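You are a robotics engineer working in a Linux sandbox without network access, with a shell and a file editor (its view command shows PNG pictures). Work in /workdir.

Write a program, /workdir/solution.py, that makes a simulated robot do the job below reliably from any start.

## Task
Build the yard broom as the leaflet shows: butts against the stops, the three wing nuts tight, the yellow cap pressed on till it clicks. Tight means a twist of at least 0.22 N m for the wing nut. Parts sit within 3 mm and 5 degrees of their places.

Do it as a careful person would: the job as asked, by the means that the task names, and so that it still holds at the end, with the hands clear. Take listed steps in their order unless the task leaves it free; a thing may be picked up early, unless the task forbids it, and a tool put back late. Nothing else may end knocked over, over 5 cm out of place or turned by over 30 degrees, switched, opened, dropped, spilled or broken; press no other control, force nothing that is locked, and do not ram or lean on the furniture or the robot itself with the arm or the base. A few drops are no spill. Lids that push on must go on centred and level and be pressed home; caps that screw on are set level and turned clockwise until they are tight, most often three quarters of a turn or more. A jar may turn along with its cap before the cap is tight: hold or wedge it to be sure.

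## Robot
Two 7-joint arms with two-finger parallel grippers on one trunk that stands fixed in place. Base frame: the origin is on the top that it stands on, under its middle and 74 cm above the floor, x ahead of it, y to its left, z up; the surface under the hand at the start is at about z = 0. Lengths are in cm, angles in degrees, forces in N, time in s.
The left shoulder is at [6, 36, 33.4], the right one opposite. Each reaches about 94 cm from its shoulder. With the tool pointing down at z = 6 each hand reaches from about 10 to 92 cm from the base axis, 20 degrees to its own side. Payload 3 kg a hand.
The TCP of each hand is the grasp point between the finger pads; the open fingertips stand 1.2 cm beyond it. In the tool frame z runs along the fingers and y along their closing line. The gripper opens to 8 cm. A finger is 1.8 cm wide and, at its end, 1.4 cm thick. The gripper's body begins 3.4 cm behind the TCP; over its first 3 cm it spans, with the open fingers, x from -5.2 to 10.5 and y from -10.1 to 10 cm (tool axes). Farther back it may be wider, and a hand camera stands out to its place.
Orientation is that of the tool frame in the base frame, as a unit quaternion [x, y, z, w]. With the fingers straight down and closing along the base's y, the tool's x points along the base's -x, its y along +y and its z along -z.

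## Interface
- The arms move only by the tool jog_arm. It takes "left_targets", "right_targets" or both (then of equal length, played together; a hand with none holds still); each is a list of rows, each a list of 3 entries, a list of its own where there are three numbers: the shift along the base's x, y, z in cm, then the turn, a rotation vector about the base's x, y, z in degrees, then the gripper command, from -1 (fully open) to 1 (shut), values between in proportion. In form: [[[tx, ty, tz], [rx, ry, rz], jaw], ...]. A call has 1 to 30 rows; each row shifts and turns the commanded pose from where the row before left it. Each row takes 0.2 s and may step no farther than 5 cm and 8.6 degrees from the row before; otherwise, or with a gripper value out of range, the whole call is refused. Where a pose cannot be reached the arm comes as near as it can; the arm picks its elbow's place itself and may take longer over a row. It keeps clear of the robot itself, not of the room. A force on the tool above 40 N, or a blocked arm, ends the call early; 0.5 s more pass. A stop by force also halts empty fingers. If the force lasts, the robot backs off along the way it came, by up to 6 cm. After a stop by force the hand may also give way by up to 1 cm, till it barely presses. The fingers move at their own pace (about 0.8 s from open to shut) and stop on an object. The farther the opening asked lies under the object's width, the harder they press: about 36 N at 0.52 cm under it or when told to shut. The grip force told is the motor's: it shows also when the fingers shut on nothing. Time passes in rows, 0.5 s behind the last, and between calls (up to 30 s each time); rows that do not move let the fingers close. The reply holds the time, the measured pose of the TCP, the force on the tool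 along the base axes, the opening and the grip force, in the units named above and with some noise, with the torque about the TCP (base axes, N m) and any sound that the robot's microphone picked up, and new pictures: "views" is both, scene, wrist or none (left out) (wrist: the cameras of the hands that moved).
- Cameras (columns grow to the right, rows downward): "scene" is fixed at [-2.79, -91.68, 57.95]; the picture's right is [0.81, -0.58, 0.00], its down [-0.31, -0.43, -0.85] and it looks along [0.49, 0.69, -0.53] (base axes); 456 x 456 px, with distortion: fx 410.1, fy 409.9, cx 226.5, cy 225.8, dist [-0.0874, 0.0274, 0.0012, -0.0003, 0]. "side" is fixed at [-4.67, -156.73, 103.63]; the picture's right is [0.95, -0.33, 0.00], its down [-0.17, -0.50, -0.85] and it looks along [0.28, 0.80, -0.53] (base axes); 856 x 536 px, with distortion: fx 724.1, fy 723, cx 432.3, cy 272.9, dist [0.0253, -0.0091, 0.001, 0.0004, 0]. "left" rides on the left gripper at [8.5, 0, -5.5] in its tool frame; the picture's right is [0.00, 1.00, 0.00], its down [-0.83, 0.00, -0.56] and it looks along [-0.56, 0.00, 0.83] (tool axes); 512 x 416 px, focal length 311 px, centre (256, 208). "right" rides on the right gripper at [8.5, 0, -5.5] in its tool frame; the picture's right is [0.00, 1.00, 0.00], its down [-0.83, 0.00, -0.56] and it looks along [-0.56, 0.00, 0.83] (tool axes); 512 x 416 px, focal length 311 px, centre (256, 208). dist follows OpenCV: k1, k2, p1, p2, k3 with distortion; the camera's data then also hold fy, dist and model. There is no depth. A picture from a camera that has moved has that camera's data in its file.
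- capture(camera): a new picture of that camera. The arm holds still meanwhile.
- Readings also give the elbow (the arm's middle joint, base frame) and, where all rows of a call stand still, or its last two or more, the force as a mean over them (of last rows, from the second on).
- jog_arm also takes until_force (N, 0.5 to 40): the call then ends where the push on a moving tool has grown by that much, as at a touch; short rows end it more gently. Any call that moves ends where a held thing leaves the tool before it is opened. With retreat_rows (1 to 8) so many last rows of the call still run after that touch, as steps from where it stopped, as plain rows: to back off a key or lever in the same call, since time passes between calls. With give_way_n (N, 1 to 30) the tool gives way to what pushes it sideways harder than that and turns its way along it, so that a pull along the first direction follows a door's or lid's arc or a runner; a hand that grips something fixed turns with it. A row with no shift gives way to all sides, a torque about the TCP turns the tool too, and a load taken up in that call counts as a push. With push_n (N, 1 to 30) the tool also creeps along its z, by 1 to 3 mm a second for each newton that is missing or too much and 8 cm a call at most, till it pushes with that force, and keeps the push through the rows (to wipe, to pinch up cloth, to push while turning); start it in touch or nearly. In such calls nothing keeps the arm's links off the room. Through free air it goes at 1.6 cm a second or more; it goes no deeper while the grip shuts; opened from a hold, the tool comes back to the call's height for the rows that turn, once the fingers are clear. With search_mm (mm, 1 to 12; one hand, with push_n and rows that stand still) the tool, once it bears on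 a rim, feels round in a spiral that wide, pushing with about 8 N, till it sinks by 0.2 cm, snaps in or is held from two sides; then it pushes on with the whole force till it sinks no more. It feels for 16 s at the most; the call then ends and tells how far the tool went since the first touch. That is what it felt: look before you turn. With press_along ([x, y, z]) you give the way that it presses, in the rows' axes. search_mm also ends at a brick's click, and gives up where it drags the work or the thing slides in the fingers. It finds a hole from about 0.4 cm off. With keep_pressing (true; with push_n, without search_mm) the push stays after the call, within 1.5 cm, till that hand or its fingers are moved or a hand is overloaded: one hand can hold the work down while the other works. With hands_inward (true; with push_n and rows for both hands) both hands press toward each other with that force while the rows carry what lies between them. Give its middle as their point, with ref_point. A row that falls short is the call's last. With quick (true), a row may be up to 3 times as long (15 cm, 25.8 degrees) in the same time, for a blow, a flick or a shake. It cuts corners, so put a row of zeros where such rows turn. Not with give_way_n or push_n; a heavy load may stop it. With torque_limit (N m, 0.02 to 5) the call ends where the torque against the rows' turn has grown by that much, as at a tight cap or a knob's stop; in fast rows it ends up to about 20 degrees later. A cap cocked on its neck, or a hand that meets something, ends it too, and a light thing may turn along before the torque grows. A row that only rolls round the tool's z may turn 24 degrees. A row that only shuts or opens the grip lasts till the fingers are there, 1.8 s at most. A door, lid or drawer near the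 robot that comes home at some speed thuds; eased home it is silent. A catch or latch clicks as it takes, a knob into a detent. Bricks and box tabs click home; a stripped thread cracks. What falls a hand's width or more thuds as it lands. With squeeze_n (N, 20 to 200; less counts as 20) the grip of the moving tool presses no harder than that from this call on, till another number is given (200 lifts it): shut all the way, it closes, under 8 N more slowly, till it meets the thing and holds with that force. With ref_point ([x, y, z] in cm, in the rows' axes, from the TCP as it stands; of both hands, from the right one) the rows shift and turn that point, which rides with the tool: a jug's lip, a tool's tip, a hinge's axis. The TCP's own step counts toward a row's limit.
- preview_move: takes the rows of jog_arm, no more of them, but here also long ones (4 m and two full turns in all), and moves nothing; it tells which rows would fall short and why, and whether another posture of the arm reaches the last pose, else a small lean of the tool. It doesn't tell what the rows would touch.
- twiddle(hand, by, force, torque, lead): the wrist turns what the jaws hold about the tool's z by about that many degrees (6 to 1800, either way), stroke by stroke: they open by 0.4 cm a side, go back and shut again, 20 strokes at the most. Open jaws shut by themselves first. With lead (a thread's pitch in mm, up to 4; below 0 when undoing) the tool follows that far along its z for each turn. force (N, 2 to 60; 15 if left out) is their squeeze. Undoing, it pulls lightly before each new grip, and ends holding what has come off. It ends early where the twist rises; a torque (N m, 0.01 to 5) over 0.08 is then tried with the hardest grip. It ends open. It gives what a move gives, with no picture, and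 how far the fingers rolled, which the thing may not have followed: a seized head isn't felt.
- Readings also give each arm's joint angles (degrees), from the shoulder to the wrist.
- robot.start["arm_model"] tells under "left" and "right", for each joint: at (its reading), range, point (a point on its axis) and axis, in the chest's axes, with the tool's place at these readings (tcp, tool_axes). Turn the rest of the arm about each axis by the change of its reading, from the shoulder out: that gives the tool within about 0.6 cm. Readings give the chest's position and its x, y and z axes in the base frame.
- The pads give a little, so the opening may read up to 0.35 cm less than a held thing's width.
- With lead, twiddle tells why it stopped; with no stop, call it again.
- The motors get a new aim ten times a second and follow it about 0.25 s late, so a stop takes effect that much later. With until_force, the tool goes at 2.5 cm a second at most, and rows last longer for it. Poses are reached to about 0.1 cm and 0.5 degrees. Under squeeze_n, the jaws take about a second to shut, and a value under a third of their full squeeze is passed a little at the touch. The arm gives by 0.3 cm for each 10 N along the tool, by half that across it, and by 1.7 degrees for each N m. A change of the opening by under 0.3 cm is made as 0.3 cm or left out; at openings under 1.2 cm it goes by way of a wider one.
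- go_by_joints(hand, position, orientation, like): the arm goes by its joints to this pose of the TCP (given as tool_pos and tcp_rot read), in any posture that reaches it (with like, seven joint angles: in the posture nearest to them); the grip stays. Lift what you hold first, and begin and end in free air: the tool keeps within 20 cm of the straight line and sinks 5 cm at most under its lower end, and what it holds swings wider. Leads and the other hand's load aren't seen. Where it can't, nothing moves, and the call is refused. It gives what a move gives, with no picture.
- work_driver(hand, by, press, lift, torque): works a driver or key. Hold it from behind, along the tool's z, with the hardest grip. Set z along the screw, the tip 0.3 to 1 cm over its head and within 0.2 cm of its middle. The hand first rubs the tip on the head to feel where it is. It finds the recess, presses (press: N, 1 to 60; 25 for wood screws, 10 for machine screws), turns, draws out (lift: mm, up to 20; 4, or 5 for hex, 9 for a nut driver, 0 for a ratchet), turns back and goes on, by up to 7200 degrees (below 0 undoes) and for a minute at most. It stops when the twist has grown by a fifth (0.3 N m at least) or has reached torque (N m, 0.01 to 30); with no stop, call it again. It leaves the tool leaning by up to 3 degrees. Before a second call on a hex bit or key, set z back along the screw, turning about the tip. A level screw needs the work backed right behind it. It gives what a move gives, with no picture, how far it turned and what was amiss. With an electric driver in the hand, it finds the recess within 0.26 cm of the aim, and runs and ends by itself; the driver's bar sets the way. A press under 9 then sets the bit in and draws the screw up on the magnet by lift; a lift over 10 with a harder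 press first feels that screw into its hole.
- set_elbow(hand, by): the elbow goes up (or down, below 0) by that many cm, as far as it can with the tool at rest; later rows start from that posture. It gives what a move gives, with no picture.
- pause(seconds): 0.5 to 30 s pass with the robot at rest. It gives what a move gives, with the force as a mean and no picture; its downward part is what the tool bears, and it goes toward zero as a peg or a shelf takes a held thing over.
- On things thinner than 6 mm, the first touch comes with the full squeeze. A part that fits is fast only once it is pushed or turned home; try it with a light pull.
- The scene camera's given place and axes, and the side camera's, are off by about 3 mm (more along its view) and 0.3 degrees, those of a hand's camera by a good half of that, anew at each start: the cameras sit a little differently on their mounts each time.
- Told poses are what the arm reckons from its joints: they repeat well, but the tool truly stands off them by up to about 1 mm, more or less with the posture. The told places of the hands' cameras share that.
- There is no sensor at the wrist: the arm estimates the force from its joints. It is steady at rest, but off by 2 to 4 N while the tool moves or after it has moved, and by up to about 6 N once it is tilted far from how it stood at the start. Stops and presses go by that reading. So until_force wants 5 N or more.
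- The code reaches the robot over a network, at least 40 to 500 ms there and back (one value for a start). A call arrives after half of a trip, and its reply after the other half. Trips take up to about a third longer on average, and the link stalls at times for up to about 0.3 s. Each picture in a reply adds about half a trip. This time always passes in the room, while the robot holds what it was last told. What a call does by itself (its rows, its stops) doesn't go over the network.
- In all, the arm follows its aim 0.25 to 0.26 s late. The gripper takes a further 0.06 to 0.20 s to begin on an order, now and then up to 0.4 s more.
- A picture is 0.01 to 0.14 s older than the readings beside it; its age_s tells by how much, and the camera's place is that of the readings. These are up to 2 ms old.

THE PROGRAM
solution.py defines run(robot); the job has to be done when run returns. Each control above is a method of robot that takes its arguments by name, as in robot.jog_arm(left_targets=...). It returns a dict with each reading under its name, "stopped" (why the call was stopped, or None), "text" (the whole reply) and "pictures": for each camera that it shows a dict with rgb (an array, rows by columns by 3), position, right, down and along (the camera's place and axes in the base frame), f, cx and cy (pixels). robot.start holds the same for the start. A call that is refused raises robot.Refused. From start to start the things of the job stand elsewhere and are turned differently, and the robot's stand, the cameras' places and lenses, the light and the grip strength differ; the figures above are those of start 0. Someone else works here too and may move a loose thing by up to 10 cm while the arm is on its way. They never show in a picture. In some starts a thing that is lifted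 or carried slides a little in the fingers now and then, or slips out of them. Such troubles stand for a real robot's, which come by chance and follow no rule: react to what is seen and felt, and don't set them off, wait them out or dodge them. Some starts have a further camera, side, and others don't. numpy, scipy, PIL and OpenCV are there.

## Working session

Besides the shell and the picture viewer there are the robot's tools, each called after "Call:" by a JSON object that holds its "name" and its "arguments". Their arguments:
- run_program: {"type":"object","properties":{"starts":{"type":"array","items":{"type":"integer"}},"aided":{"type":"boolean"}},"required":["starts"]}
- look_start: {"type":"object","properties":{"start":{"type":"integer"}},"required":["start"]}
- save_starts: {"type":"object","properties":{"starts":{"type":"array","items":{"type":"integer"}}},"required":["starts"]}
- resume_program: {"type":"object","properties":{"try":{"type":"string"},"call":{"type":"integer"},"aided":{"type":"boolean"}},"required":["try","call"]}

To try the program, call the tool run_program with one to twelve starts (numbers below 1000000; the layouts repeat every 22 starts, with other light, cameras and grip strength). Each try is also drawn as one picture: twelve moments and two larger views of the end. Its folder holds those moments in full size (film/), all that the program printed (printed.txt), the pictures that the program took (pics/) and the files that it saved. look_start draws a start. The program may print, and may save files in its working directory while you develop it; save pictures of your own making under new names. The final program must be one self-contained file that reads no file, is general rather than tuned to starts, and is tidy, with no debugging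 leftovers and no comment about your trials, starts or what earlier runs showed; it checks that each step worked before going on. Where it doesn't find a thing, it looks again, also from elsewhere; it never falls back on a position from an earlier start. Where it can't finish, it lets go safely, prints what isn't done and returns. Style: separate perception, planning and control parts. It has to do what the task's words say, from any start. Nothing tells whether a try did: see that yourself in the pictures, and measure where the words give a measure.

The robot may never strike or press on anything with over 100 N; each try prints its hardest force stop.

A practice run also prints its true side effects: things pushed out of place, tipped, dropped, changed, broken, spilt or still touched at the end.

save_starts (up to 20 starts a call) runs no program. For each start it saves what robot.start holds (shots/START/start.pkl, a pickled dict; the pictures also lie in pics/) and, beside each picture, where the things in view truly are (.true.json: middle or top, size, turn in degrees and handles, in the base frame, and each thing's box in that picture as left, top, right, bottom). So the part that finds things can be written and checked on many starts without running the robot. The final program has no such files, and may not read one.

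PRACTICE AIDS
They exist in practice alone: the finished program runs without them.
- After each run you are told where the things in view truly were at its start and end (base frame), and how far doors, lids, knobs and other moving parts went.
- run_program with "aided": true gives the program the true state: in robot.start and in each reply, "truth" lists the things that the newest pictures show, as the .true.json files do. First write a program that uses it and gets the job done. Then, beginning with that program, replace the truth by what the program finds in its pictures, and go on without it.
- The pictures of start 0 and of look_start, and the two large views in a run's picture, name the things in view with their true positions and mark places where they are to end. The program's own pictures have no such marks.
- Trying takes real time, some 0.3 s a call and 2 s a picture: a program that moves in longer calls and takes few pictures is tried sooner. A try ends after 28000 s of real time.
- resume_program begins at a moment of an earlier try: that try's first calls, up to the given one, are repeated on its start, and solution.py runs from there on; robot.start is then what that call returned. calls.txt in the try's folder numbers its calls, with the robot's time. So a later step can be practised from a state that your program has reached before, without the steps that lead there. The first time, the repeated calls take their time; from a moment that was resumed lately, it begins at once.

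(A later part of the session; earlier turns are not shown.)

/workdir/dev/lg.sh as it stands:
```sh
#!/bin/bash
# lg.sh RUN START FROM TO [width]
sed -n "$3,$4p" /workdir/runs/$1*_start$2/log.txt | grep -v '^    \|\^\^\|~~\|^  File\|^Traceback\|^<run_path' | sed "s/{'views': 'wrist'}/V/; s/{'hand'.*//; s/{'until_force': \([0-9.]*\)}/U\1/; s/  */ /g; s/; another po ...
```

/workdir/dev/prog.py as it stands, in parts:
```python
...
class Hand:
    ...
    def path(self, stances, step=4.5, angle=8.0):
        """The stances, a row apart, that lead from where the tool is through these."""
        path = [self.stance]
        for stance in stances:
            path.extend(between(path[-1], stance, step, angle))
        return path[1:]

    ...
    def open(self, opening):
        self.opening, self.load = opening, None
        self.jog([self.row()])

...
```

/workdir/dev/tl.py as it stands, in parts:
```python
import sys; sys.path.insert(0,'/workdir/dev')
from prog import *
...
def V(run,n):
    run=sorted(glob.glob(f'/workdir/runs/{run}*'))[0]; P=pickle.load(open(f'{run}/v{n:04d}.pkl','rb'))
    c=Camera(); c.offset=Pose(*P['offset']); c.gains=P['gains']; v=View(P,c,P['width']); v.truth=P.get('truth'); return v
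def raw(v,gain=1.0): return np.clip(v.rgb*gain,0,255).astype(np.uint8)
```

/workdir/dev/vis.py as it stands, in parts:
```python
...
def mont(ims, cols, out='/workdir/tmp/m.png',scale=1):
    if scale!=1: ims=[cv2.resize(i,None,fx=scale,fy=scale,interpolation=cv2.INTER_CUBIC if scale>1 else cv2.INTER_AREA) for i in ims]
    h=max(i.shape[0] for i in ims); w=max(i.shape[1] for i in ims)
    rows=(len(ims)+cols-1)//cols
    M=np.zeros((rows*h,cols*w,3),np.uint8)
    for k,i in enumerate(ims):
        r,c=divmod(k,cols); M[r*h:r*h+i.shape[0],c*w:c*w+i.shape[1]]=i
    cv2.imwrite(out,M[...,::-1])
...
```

View /workdir/tmp/m.png

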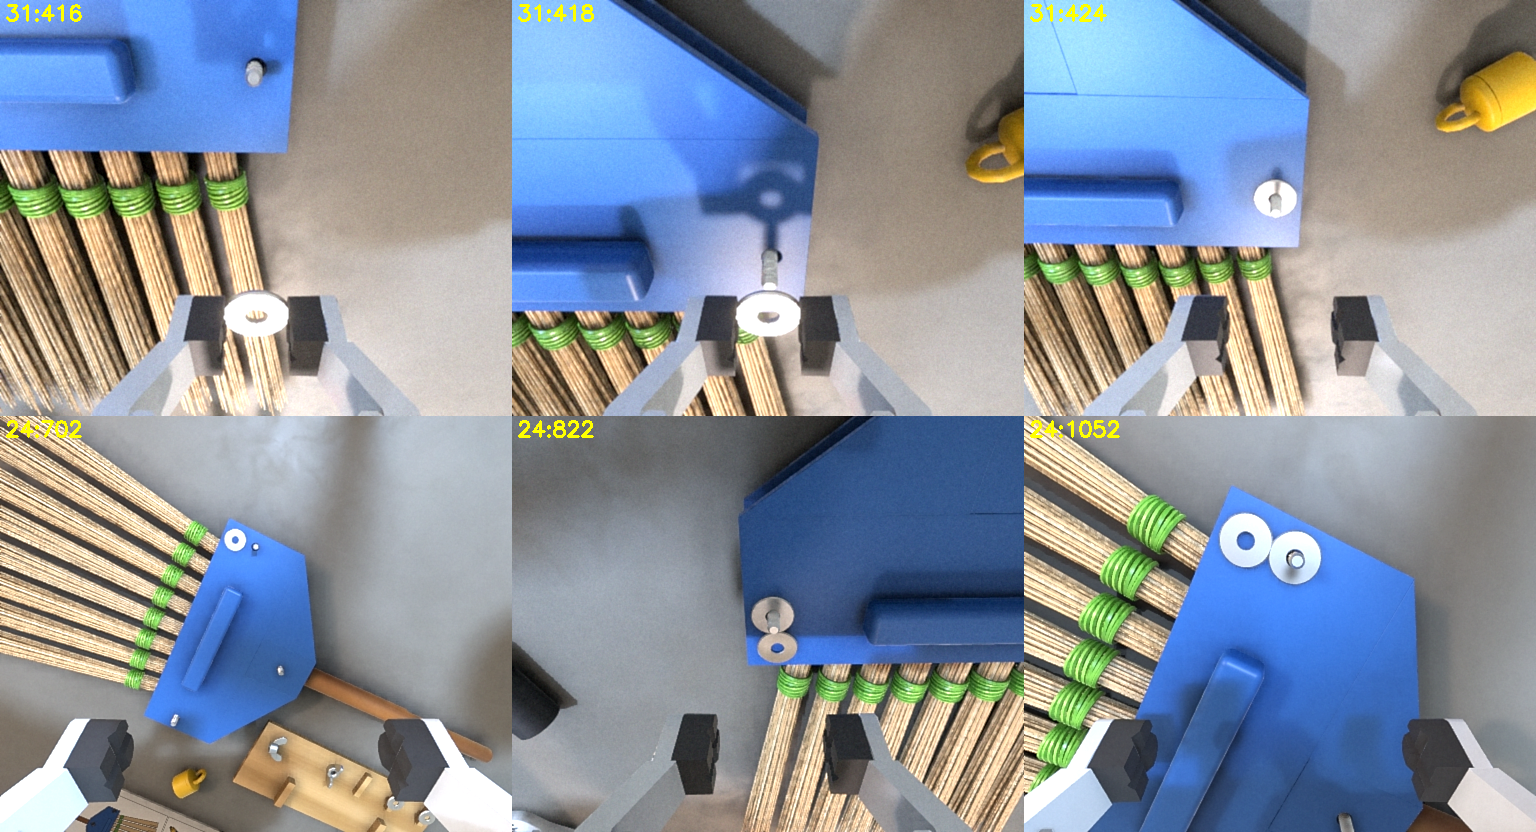

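```bash
cd /workdir && dev/lg.sh 036 26 718 775 170 | grep -v "go_by\|preview"; echo ======; dev/lg.sh 036 26 1150 1165 170; echo ======; dev/lg.sh 036 23 440 476 170 | grep -v go_by | tail -12; dev/lg.sh 036 23 915 936 170;  grep -n -E "^(off|seated|refit handle|NEXT)" runs/036_start23/log.txt | tail -22 | cut -c1-150
```

```text
 #493 958.4 L1 [40.71 19.52 11.85] [-117.3 0.2 0.5] F[ 2.3 -0.4 1.2] Mz0.1 w3.45 e-0 V 
ring [ 0.09 -0.02 0. ] 0.5555555555555556
== checkpoint p17 at call 493
cpu 55
NEXT wing nut left IN [ 49.11 27.98 2.14 -180.74 -0. 0. ] [ 40.72 19.51 4.85 -176.92 -0. 0. ] (40.72,19.51,3.50 y-176.9 t0.0,0.0)
 #495 962.2 L10 [43.03 27.93 9.21] [179.4 0. -0.3] F[ 2.4 -0.6 1.5] Mz0.1 w2.84 e-0 
 #496 963.3 L1 [43.03 27.92 9.22] [179.4 0. -0.3] F[ 2.2 -0.6 1.4] Mz0.09 w2.84 e-0 V 
refit wing nut (49.11,27.98,0.79 y179.3 t0.0,0.0) -> (49.01,28.04,0.79 y179.6 t0.0,0.0) 0.65 99
 #497 965.6 L3 [49.02 27.92 5.11] [179.4 -0. 0.2] F[ 4.4 -1.1 0.6] Mz-0.08 w2.84 e-1 
 #498 967.5 L5 [48.93 27.9 5.2 ] [179.4 -0.1 0.2] F[ 3. -0.1 0.6] Mz0.22 w2.84 e-1 
 #499 969.8 L7 [48.89 27.91 2.1 ] [179.4 -0.1 0.2] F[2.4 0.3 1.1] Mz0.16 w2.84 e-1 U8.0 
 #500 971.3 L1 [48.87 27.92 2.06] [179.4 -0.1 0.2] F[2.4 0.3 1.2] Mz0.1 w0.0 e-1 
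width 0.0 expected 1.4
TROUBLE the fingers missed the wing nut
== checkpoint p17 at call 500
cpu 56
 #501 972.5 L1 [48.87 27.92 2.06] [179.4 -0.1 0.2] F[2.3 0.4 1.1] Mz0.09 w0.0 e-1 
 #502 973.8 L1 [48.87 27.92 2.06] [179.4 -0.1 0.2] F[2.3 0.4 1.2] Mz0.09 w1.19 e-1 
 #503 975.6 L4 [48.81 27.91 9.07] [179.4 -0.1 0.2] F[ 3.5 -0.9 1.1] Mz0.14 w1.19 e-1 
 #504 976.7 R1 [ 26.53 -60.47 42.05] [-49.9 -0.1 0.3] F[-0.9 -2.5 -2.5] Mz0.01 w3.31 e-0 
 #505 978.0 R1 [ 26.53 -60.47 42.04] [-49.9 -0.1 0.3] F[-0.8 -2.4 -2.4] Mz0.0 w4.49 e-0 
 #507 981.4 L7 [42.9 28.01 27.88] [179.5 -20.2 -0.4] F[2.5 0. 0.4] Mz0.16 w8.0 e1 
 #508 982.5 L1 [42.92 28. 27.87] [179.5 -20.2 -0.4] F[2.5 0. 0.3] Mz0.19 w8.0 e1 V 
 #510 986.8 L7 [45.15 35.79 8.99] [179.6 -20. 0.2] F[ 3. -0.3 0.6] Mz0.19 w8.0 e22 
 #512 991.7 L1 [45.16 35.81 9.04] [179.7 -20. 0.3] F[ 4. -1.2 3.5] Mz0.12 w8.0 e-0 V 
speck [51.28 35.84 1. ] [('(51.43,35.92,0.79 y175.2 t0.0,0.0)', np.float64(0.68), 94)]
found wing nut (51.43,35.92,0.79 y175.2 t0.0,0.0)
NEXT wing nut left IN [51.43 35.92 2.14 -4.81 -0. 0. ] [40.72 19.51 4.85 3.08 -0. 0. ] (40.72,19.51,3.50 y-176.9 t0.0,0.0)
 #514 999.3 L25 [57.35 35.32 8.97] [-5. 0. -0.2] F[ 2.2 -0.8 0.4] Mz0.04 w2.75 e-22 
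 #516 1002.8 L1 [57.35 35.31 8.97] [-5.2 0. -0.3] F[ 3.2 -0.7 0.2] Mz0.16 w2.75 e-5 V 
refit wing nut (51.43,35.92,0.79 y175.2 t0.0,0.0) -> (51.46,35.86,0.79 y175.9 t0.0,0.0) 0.65 99
 #517 1005.1 L3 [51.39 35.77 5.2 ] [-3.8 0.1 0. ] F[ 3.2 -0.3 1.1] Mz0.07 w2.75 e-5 
 #518 1007.4 L7 [51.46 35.72 2.94] [-3.9 -0. 0.1] F[3.9 0.1 1.9] Mz0.13 w2.75 e-5 U8.0 stopped in row 7 (left hand): the force on the tool changed by as much as was asked
TROUBLE the fingers met something over the wing nut
======
 #724 1369.6 L1 [40.69 19.39 5.11] [20.2 -0.1 0. ] F[3.4 0.3 1. ] Mz0.11 w1.33 e0 
 #725 1372.9 L12 [40.71 19.38 5.06] [-160. -0.2 0. ] F[1.4 1.2 1.7] Mz0.14 w1.33 e8 {'torque_limit': 0.35} 
 #726 1374.4 L1 [40.71 19.38 5.06] [-159.7 0.1 -0.1] F[ 2.3 -0.7 1.3] Mz0.26 w4.61 e8 
 #727 1376.2 L4 [40.68 19.39 12.04] [-159.7 0.2 -0. ] F[ 2.4 -0.1 0.4] Mz0.08 w4.61 e-2 
== checkpoint p18 at call 727
cpu 72
 #729 1379.7 go_by_joints L0 [40.72 19.4 12.01] [-159.7 0.1 -0.1] F[ 2.5 -0.2 0.4] Mz0.05 w4.61 e-0 
 #730 1383.0 L12 [39.52 45.33 8.51] [-87. -0. 0.] F[ 2.3 -1. 0. ] Mz0.11 w4.32 e-0 
 #731 1384.1 L1 [39.53 45.3 8.52] [-87.1 -0. 0. ] F[ 2.1 -1. -0.1] Mz0.11 w4.32 e-0 V 
refit handle (41.02,16.44,1.65 y92.7 t0.0,0.0) -> (41.29,16.46,1.36 y91.8 t-0.3,-0.0) 0.92 107
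 #732 1385.8 L2 [40.3 45.23 4.16] [-88.5 0.4 0.1] F[ 2.9 -0.6 1.6] Mz0.19 w4.32 e-1 
 #733 1388.0 L7 [40.29 45.26 1.25] [-88.5 0.3 -0. ] F[ 2.8 -0.7 6.8] Mz0.21 w4.32 e-1 U8.0 
 #734 1389.4 L1 [40.25 45.29 1.4 ] [-88.5 -0. 0. ] F[5.2 0.1 3. ] Mz0.05 w2.9 e-1 stopped in row 1 (left hand): the force on the tool passed its limit at 40 N (the readin
width 2.9 expected 2.0
TROUBLE the fingers missed the handle
======
 #286 458.4 R1 [16.68 12.16 1.62] [72.8 -1. 0. ] F[0.6 0.5 1.2] Mz0.22 w1.71 e14 
width 1.71 expected 1.8
 #287 459.8 R4 [16.68 12.21 8.65] [72.8 -0.9 -0.1] F[-0.4 0.3 1. ] Mz0.07 w1.71 e13 
 #289 463.4 R15 [59.01 14.42 9.17] [103.2 -0. 0. ] F[ 0.8 0.6 -0.1] Mz0.06 w1.71 e10 
 #290 464.8 R3 [59.15 14.38 3.65] [103.2 -0. 0. ] F[1.2 1.2 0.4] Mz0.07 w1.71 e9 
 #291 466.5 R6 [59.11 14.45 2.15] [103.2 -0.2 0. ] F[-0.4 1.3 -1.6] Mz0.12 w1.71 e9 U6.0 
 #292 467.5 R1 [59.11 14.45 2.15] [103.2 -0.2 0. ] F[-0.3 1.5 -1.4] Mz0.12 w3.11 e9 
 #293 468.8 R4 [59.12 14.43 9.17] [103.2 -0.2 0. ] F[ 0.3 -0.4 -0.2] Mz0.11 w3.11 e10 
 #294 469.7 R1 [59.15 14.43 9.17] [103.2 -0.2 0. ] F[ 0. -0.7 -0.1] Mz0.09 w3.11 e10 V 
refit bundle (58.44,17.38,0.90 y-76.8 t1.0,0.0) -> (58.46,17.36,0.90 y-76.7 t1.0,0.0) 0.77 66
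NEXT bundle left IN [ 62.15 1.81 1.78 -76.67 1. 0. ] [ 48.21 0.02 2.1 -84.11 -0. 0. ] (46.57,15.94,1.50 y-84.1 t0.0,0.0)
TROUBLE the right hand has no clear way
 #615 993.0 L1 [41.69 19.4 5.11] [20.6 0.1 0.1] F[ 1.7 -0.5 0. ] Mz0.11 w4.62 e-0 
 #616 994.5 L5 [41.51 19.4 5.06] [20.5 0.2 0.1] F[ 2.2 -1.5 0.9] Mz0.02 w4.62 e-0 
 #617 995.7 L1 [41.52 19.4 5.05] [20.5 0.2 0.1] F[ 2.4 -1.7 1. ] Mz0.04 w1.33 e-0 
 #618 1001.4 L12 [41.46 19.39 5.04] [-159.4 -0.2 -0.3] F[ 1.3 -1.4 -2.2] Mz0.02 w1.33 e7 {'torque_limit': 0.35} 
 #619 1004.9 L9 [41.54 19.38 5.06] [20.5 -0. -0.2] F[ 2.5 -1.8 -0.9] Mz0.19 w4.62 e-0 
 #620 1005.6 L1 [41.54 19.37 5.07] [20.5 -0. -0.2] F[ 2.4 -1.8 -0.9] Mz0.21 w4.62 e-0 
 #621 1006.8 L1 [41.54 19.37 5.07] [20.5 -0. -0.2] F[ 2.7 -2. -1. ] Mz0.16 w1.33 e-0 
 #622 1010.5 L12 [41.52 19.45 5.05] [-159.4 -0.2 -0.2] F[ 0.2 -0.1 -0.8] Mz0.13 w1.33 e7 {'torque_limit': 0.35} 
 #623 1012.4 L1 [41.56 19.43 5.08] [-159.4 -0.2 -0.2] F[ 1.2 -0.3 0.5] Mz0.18 w4.62 e7 
 #624 1013.7 L4 [41.58 19.4 12.05] [-159.4 -0.2 -0.2] F[ 0. -2.4 -2.2] Mz0.13 w4.62 e-0 
== checkpoint p18 at call 624
cpu 61
 #626 1016.1 go_by_joints L0 [41.59 19.37 12.04] [-159.4 -0.2 -0.2] F[-0.1 -2.2 -1.8] Mz0.15 w4.62 e-0 
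 #627 1018.9 L11 [41.49 45.6 8.49] [-90.6 0.1 -0.1] F[ 0.5 -2.1 -1.4] Mz0.01 w4.3 e2 
 #628 1020.7 go_by_joints L0 [41.47 45.63 8.49] [-90.6 0.1 -0.1] F[ 1.8 -2.2 -1.5] Mz0.16 w4.3 e0 
 #629 1021.4 L1 [41.47 45.63 8.49] [-90.6 0.1 -0.1] F[ 1.8 -2.1 -1.5] Mz0.15 w4.3 e0 V 
refit handle (41.15,16.57,1.65 y89.6 t0.0,0.0) -> (41.57,16.48,1.42 y87.8 t-0.3,-0.0) 0.87 105
 #630 1022.4 L2 [42.85 45.37 4.15] [-92.3 0.4 -0.1] F[ 0.9 -0.7 -0.2] Mz0.14 w4.3 e0 
 #631 1024.2 L6 [42.86 45.39 2.04] [-92.3 0.3 0.2] F[ 1.8 -0.1 -0.9] Mz-0.01 w4.3 e0 U8.0 stopped in row 6 (left hand): the force on the tool changed by as much as was as
TROUBLE the fingers met something over the handle
631:seated [-3.97 -0.11  3.17]
636:off (-0.05,0.06,0.05 y0.1 t0.0,-0.2)
639:NEXT handle right IN [31.37 28.23  1.51 -1.44 -0.    0.  ] [41.15 27.18  1.95 89.88 -0.    0.  ] (41.12,16.38,1.65 y89.9 t0.0,0.0)
682:NEXT handle right aside [36.57 28.1   1.51 -1.44 -0.    0.  ] [21.95  6.    1.58 88.56 -0.    0.  ] (21.55,-9.99,1.28 y88.6 t0.0,0.0)
686:refit handle (20.57,28.50,1.21 y-1.4 t0.0,0.0) -> (20.71,28.35,1.21 y-0.7 t0.0,0.0) 0.79 103
698:refit handle (21.42,-9.95,1.20 y88.4 t0.0,0.0) -> (21.45,-10.16,1.20 y88.4 t0.0,0.0) 0.64 102
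699:NEXT handle right IN [21.74  0.64  1.5  88.43 -0.    0.  ] [41.32 27.15  1.95 90.   -0.    0.  ] (41.32,16.35,1.65 y90.0 t0.0,0.0)
705:refit handle (21.45,-10.16,1.20 y88.4 t0.0,0.0) -> (21.29,-10.12,1.20 y88.2 t0.0,0.0) 0.65 140
722:seated [ 1.11 -0.03  1.78]
726:refit handle (41.32,16.43,1.65 y90.0 t0.0,0.0) -> (41.36,16.66,1.44 y90.4 t-0.5,0.0) 0.56 144
727:off (0.23,-0.04,-0.21 y0.4 t-0.5,0.0)
730:NEXT cover left IN [50.81 77.01  1.96 21.53 -0.    0.  ] [  44.22   11.42    4.75 -179.97   -0.      0.  ] (41.32,15.33,2.80 y90.0 t0.0,0.0)
766:seated [ 0.02 -0.06  2.84]
771:off (0.10,0.01,0.09 y-0.0 t1.1,-0.0)
774:NEXT washer left IN [48.32 52.02  2.81 -1.36 -0.    0.  ] [  30.51   11.49    4.4  -120.09   -0.      0.  ] (30.51,11.49,3.50 y-120.1 t0.0,0.0)
801:NEXT washer left IN [48.2  47.02  2.81 -1.36 -0.    0.  ] [  51.71   11.62    4.4  -120.04   -0.      0.  ] (51.71,11.62,3.50 y-120.0 t0.0,0.0)
829:NEXT washer left IN [48.44 57.02  2.81 -1.36 -0.    0.  ] [  41.1    19.72    4.4  -120.1    -0.      0.  ] (41.10,19.72,3.50 y-120.1 t0.0,0.0)
859:NEXT wing nut left IN [48.1  38.04  2.16 -1.51 -0.    0.  ] [  41.06   19.68    4.85 -119.92   -0.      0.  ] (41.06,19.68,3.50 y-119.9 t0.0,0.0)
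931:refit handle (41.15,16.57,1.65 y89.6 t0.0,0.0) -> (41.57,16.48,1.42 y87.8 t-0.3,-0.0) 0.87 105
959:refit handle (41.57,16.48,1.42 y87.8 t-0.3,-0.0) -> (41.50,16.47,1.33 y87.7 t-0.3,-0.0) 0.91 104
985:refit handle (41.50,16.47,1.33 y87.7 t-0.3,-0.0) -> (41.48,16.47,1.27 y87.7 t-0.2,-0.0) 0.92 104
1011:refit handle (41.48,16.47,1.27 y87.7 t-0.2,-0.0) -> (41.50,16.45,1.23 y87.7 t-0.2,-0.0) 0.91 104
```

```bash
cd /workdir && nproc && python3 - <<'E'
import sys; sys.path.insert(0,'/workdir/dev')
from tl import *
from PIL import Image
ims=[]
for n in (264,271,284):
    im=raw(V('036_start28',n),1.2).copy(); cv2.putText(im,str(n),(5,20),0,0.7,(255,255,0),2); ims.append(im)
a=np.array(Image.open('runs/036_start28/film/08_481s.png').convert('RGB')); print(a.shape)
ims.append(cv2.resize(a[100:310,0:258],(512,416),interpolation=cv2.INTER_CUBIC))
mont(ims,2)
E
```

```text
2
(400, 640, 3)
```

View /workdir/tmp/m.png

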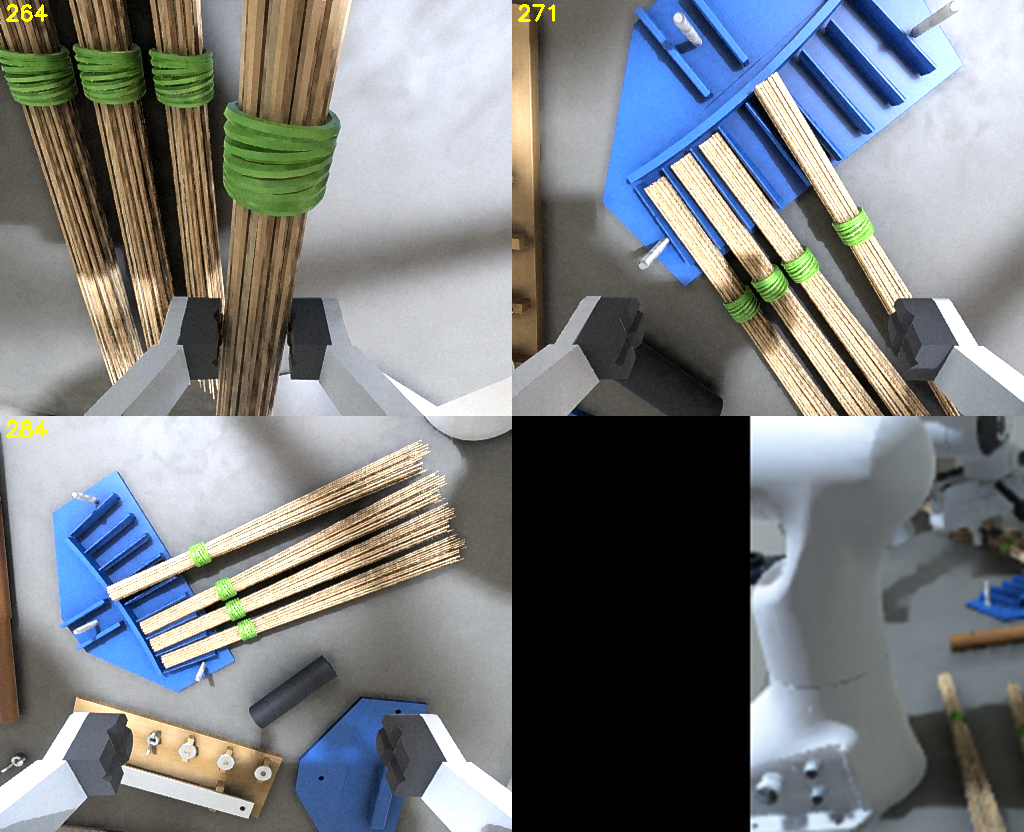

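```bash
cd /workdir && dev/lg.sh 036 33 176 262 190 | grep -v "^<run"; echo =====; dev/lg.sh 036 28 561 640 190; grep -H -o "'hardest press of base, trunk or arm so far': '[0-9]* N'" runs/036_*/log.txt | awk -F: '{a[$1]=$3} END{for(k in a) print k,a[k]}'; for s in 22 28 33; do grep -n -m1 "hardest press" runs/036_start$s/log.txt | cut -c1-260; grep "stock wall\|stock other\|stock leaf" runs/036_start$s/log.txt; done
```

```text
 #59 126.8 R1 [35. 26.61 8.87] [-145.3 -20. -0. ] F[-0.1 0.3 0.8] Mz0.09 w7.99 e-8 V 
refit grip (41.38,35.38,1.47 y-105.0 t0.0,0.0) -> (41.15,35.54,1.47 y-104.7 t0.0,0.0) 0.92 72
NEXT handle left aside [ 40.18 -13.49 1.49 -4.05 -0. 0. ] [ 53.12 31.8 1.58 -64.05 -0. 0. ] (46.12,46.19,1.28 y-64.1 t0.0,0.0)
 #61 134.1 R26 [ 28.82 -37.38 33.49] [19.9 -5.2 0.1] F[ 0.4 -0.7 -0.7] Mz-0.06 w7.99 e-2 
 #62 136.7 R10 [ 26.59 -60.52 42.01] [-50.1 0. -0.1] F[-1.2 0.5 1. ] Mz-0.03 w7.99 e-8 
 #64 138.7 L4 [38.41 24.39 34.25] [-0.9 -0. 0.3] F[ 1.5 1.4 -0.4] Mz-0.05 w4.0 e-1 
 #65 140.1 L4 [39.1 9.26 23.96] [-2.2 -0.3 -0.2] F[ 0.6 -0.3 0.3] Mz0.03 w4.0 e-2 
 #66 141.3 go_by_joints L0 [39.09 9.25 23.98] [-2.3 -0.2 -0.5] F[ 1.5 -0.6 -0.4] Mz-0.02 w4.0 e-0 
 #67 142.9 L4 [39.74 -5.97 13.54] [-3.1 -0.1 0.5] F[ 1.6 0.3 -1. ] Mz-0.09 w4.0 e1 
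 #68 144.1 L3 [ 40.14 -13.57 8.51] [-4.2 -0.1 -0.2] F[0.8 1. 1.2] Mz-0.03 w4.0 e2 
 #69 144.9 L1 [ 40.14 -13.56 8.51] [-4.1 -0.1 -0.3] F[0.9 1. 1.2] Mz-0.03 w4.0 e2 V 
refit handle (24.22,-12.36,1.19 y-4.1 t0.0,0.0) -> (24.15,-13.35,1.19 y-4.4 t0.0,0.0) 0.28 101
TROUBLE the handle is not where it was
 #70 145.7 L1 [ 40.15 -13.56 8.51] [-4.1 -0.1 -0.3] F[0.8 1.1 1.3] Mz-0.03 w4.0 e2 
 #71 146.7 L1 [ 40.14 -13.56 8.51] [-4.1 -0.1 -0.3] F[1.1 1. 1.2] Mz-0.04 w5.18 e2 
 #72 148.1 L4 [ 40.2 -13.57 15.59] [-4.1 0. -0.3] F[ 0.5 -1.3 -0.3] Mz-0.08 w5.18 e1 
 #73 148.9 R1 [ 26.6 -60.45 42. ] [-49.9 0.1 -0.2] F[-0.6 -0.1 0.2] Mz0.06 w7.99 e-8 
 #74 149.7 R1 [ 26.6 -60.45 42. ] [-49.9 0.1 -0.2] F[-0.7 -0.1 0.2] Mz0.06 w7.99 e-8 
 #76 151.2 L4 [39.58 -1.21 22.14] [-3.3 0. -0.5] F[ 0.3 -0.1 0.2] Mz-0.02 w5.18 e0 
 #77 152.6 L4 [38.86 15.31 31.03] [-2.1 -0.2 -0.1] F[ 1.5 -0.2 1.2] Mz-0.16 w5.18 e1 
 #78 154.8 L4 [38.46 24.69 36.02] [-0.7 0.3 0.1] F[-0.2 1. 0. ] Mz-0.02 w5.18 e2 stopped in row 4 (left hand): the arm was blocked; the commanded pose is now the measured one {'the left fore
TROUBLE the left arm was held up: stopped in row 4 (left hand): the arm was blocked; the commanded pose is now the measured one
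 #79 155.6 L1 [38.46 24.69 36.01] [-0.6 0.3 0.1] F[-0.1 0.7 -0.1] Mz-0.02 w5.18 e2
 #80 156.6 L1 [38.46 24.69 36.01] [-0.6 0.3 0.1] F[-0.3 0.7 -0.2] Mz-0.03 w6.41 e2
 #81 157.4 R1 [ 26.6 -60.45 41.99] [-49.9 0.1 -0.2] F[-0.9 -0.4 -0.1] Mz0.12 w7.99 e-8
 #82 158.2 R1 [ 26.6 -60.45 41.99] [-49.9 0.1 -0.2] F[-1. -0.3 0. ] Mz0.13 w7.99 e-8
 #84 160.5 L4 [38.16 30.59 39.03] [-0.7 0.3 -0.1] F[0.4 0.2 1.2] Mz-0.07 w6.41 e3 stopped in row 4 (left hand): the arm was blocked; the commanded pose is now the measured one {'the left for
TROUBLE the left arm was held up: stopped in row 4 (left hand): the arm was blocked; the commanded pose is now the measured one
=====
 #362 627.8 L1 [ 30.61 -36.65 8.9 ] [ 32.8 -19.9 -0. ] F[ 0.1 -0.9 0.6] Mz-0.02 w8.01 e2 
 #363 628.8 L1 [ 30.61 -36.65 8.9 ] [ 32.8 -19.9 -0. ] F[ 0. -1. 0.6] Mz-0.03 w8.01 e2 
 #364 630.6 L4 [ 31.74 -35.91 15.68] [ 32.8 -20. -0.1] F[ 0.5 -0.4 1. ] Mz-0.2 w8.01 e2 
 #365 631.6 R1 [ 26.55 -60.39 42. ] [-49.8 -0.2 0.1] F[-0.4 -1.4 1.3] Mz-0.03 w8.01 e3 
 #366 632.6 R1 [ 26.55 -60.39 42. ] [-49.8 -0.2 0.1] F[-0.1 -1.5 1.1] Mz-0.03 w8.01 e3 
 #368 633.9 go_by_joints L0 [ 31.74 -35.91 15.68] [ 32.7 -19.9 -0. ] F[ 0.4 -0.4 0.8] Mz-0.18 w8.01 e2 
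 #369 635.5 L4 [ 32.96 -22.44 20.58] [ 26.9 -16.2 -0.5] F[ 1.2 -0.4 0.4] Mz0.17 w8.01 e2 
 #370 636.6 go_by_joints L0 [ 32.9 -22.45 20.58] [ 26.8 -16.2 -0.1] F[1.3 0. 0.5] Mz0.22 w8.01 e1 
 #371 638.2 L4 [34.6 -4.48 27.15] [ 18.7 -11.5 -0.6] F[-0.5 0.2 -0.2] Mz0.2 w8.01 e-0 
 #372 639.8 go_by_joints L0 [34.61 -4.52 27.19] [ 18.7 -11.2 -0.4] F[-0.3 0.6 0.4] Mz0.13 w8.01 e0 
 #373 642.2 L4 [36.1 13.39 33.75] [10.3 -6.5 -0.1] F[0.4 0. 1.4] Mz0.08 w8.01 e5 
 #374 644.5 go_by_joints L0 [36.11 13.42 33.75] [10.3 -6.5 -0.1] F[ 0.7 -0.3 0.8] Mz0.14 w8.01 e0 
 #375 646.1 L4 [37.11 23.68 37.42] [ 5.5 -3.6 -0.2] F[ 0.4 -0.2 1. ] Mz0.05 w8.01 e3 stopped in row 4 (left hand): the arm was blocked; the commanded pose is now the measured one {'the left 
TROUBLE the left arm was held up: stopped in row 4 (left hand): the arm was blocked; the commanded pose is now the measured one
 #376 647.0 L1 [37.11 23.68 37.45] [ 5.5 -3.6 -0.2] F[ 0.4 -0.2 0.8] Mz0.04 w8.01 e3 {'the left forearm leant on something, up to 17 N': '', 'hardest press of base, trunk or arm so far': '62
 #377 648.1 L1 [37.11 23.68 37.45] [ 5.5 -3.6 -0.2] F[ 0.5 -0.2 0.8] Mz0.04 w8.01 e3 {'the left forearm leant on something, up to 6 N': '', 'hardest press of base, trunk or arm so far': '62 
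 #378 649.2 R1 [ 26.54 -60.43 42.03] [-49.8 -0.2 0.1] F[ 0.4 -1. 0.3] Mz0.08 w8.01 e3 {'the left forearm leant on something, up to 6 N': '', 'hardest press of base, trunk or arm so far': '62
 #379 650.2 R1 [ 26.54 -60.43 42.03] [-49.8 -0.2 0.1] F[ 0.5 -1. 0.1] Mz0.08 w8.01 e3 {'the left forearm leant on something, up to 6 N': '', 'hardest press of base, trunk or arm so far': '62
 #381 652.6 L4 [37.14 24.04 37.4 ] [ 5. -3.4 0.2] F[ 0.4 -0.2 1.5] Mz0.14 w8.01 e2 stopped in row 3 (left hand): the arm was blocked (forearm on something outside); the commanded pose is now
TROUBLE the left arm was held up: stopped in row 3 (left hand): the arm was blocked (forearm on something outside); the commanded pose is now the measured one
runs/036_start22/log.txt  '34 N'
runs/036_start28/log.txt  '62 N'
runs/036_start33/log.txt  '64 N'
6:  #6 10.8 L4 [45.6  29.82 35.8 ] [-0.2 -4.5  0.2] F[0.2 0.  1.8] Mz0.19 w8.0 e6  stopped in row 4 (left hand): the arm was blocked; the commanded pose is now the measured one {'the left forearm leant on something, up to 37 N': '', 'hardest press of base, tru
stock wall (87.50,0.00,0.00 y0.0 t0.0,0.0)
stock leaflet (66.43,-11.41,0.00 y2.8 t58.0,0.0)
stock wall (0.00,53.25,0.00 y90.0 t0.0,0.0)
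stock other work (-0.00,-61.79,-0.00 y0.0 t0.0,0.0)
592:  #375 646.1 L4 [37.11 23.68 37.42] [ 5.5 -3.6 -0.2] F[ 0.4 -0.2  1. ] Mz0.05 w8.01 e3  stopped in row 4 (left hand): the arm was blocked; the commanded pose is now the measured one {'the left forearm leant on something, up to 65 N': '', 'hardest press of 
stock wall (87.50,0.00,0.00 y0.0 t0.0,0.0)
stock leaflet (66.75,-8.01,-0.00 y-1.1 t58.0,0.0)
stock wall (0.00,53.63,0.00 y90.0 t0.0,0.0)
stock other work (-0.00,-62.02,-0.00 y0.0 t0.0,0.0)
215:  #78 154.8 L4 [38.46 24.69 36.02] [-0.7  0.3  0.1] F[-0.2  1.   0. ] Mz-0.02 w5.18 e2  stopped in row 4 (left hand): the arm was blocked; the commanded pose is now the measured one {'the left forearm leant on something, up to 65 N': '', 'hardest press of 
stock wall (87.50,0.00,0.00 y0.0 t0.0,0.0)
stock leaflet (65.17,-11.21,0.00 y3.0 t58.0,0.0)
stock wall (0.00,52.67,0.00 y90.0 t0.0,0.0)
stock other work (-0.00,-62.17,-0.00 y0.0 t0.0,0.0)
```

```bash
cd /workdir && wc -l src/*.py dev/*.py
```

```text
    89 src/p00_head.py
   206 src/p10_shapes.py
   236 src/p20_view.py
   284 src/p30_find.py
   838 src/p40_plan.py
   136 src/p50_control.py
   257 src/p60_handle.py
   360 src/p70_job.py
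    75 dev/ba.py
    38 dev/ba2.py
    23 dev/ba3.py
    38 dev/ba4.py
    35 dev/ba5.py
    27 dev/ba_shell.py
    23 dev/e1.py
    28 dev/e2.py
    28 dev/e3.py
    25 dev/e4.py
    25 dev/e5.py
    35 dev/e6.py
    21 dev/e7.py
    39 dev/e8.py
    12 dev/e9.py
    11 dev/ed.py
    42 dev/explib.py
    14 dev/full.py
    84 dev/hooks.py
     4 dev/last.py
    21 dev/mosaic.py
  2406 dev/prog.py
     6 dev/show.py
     5 dev/stock.py
    10 dev/t.py
    36 dev/tl.py
    17 dev/tr.py
    37 dev/vis.py
    35 dev/x1.py
    12 dev/x2.py
  5618 total
```

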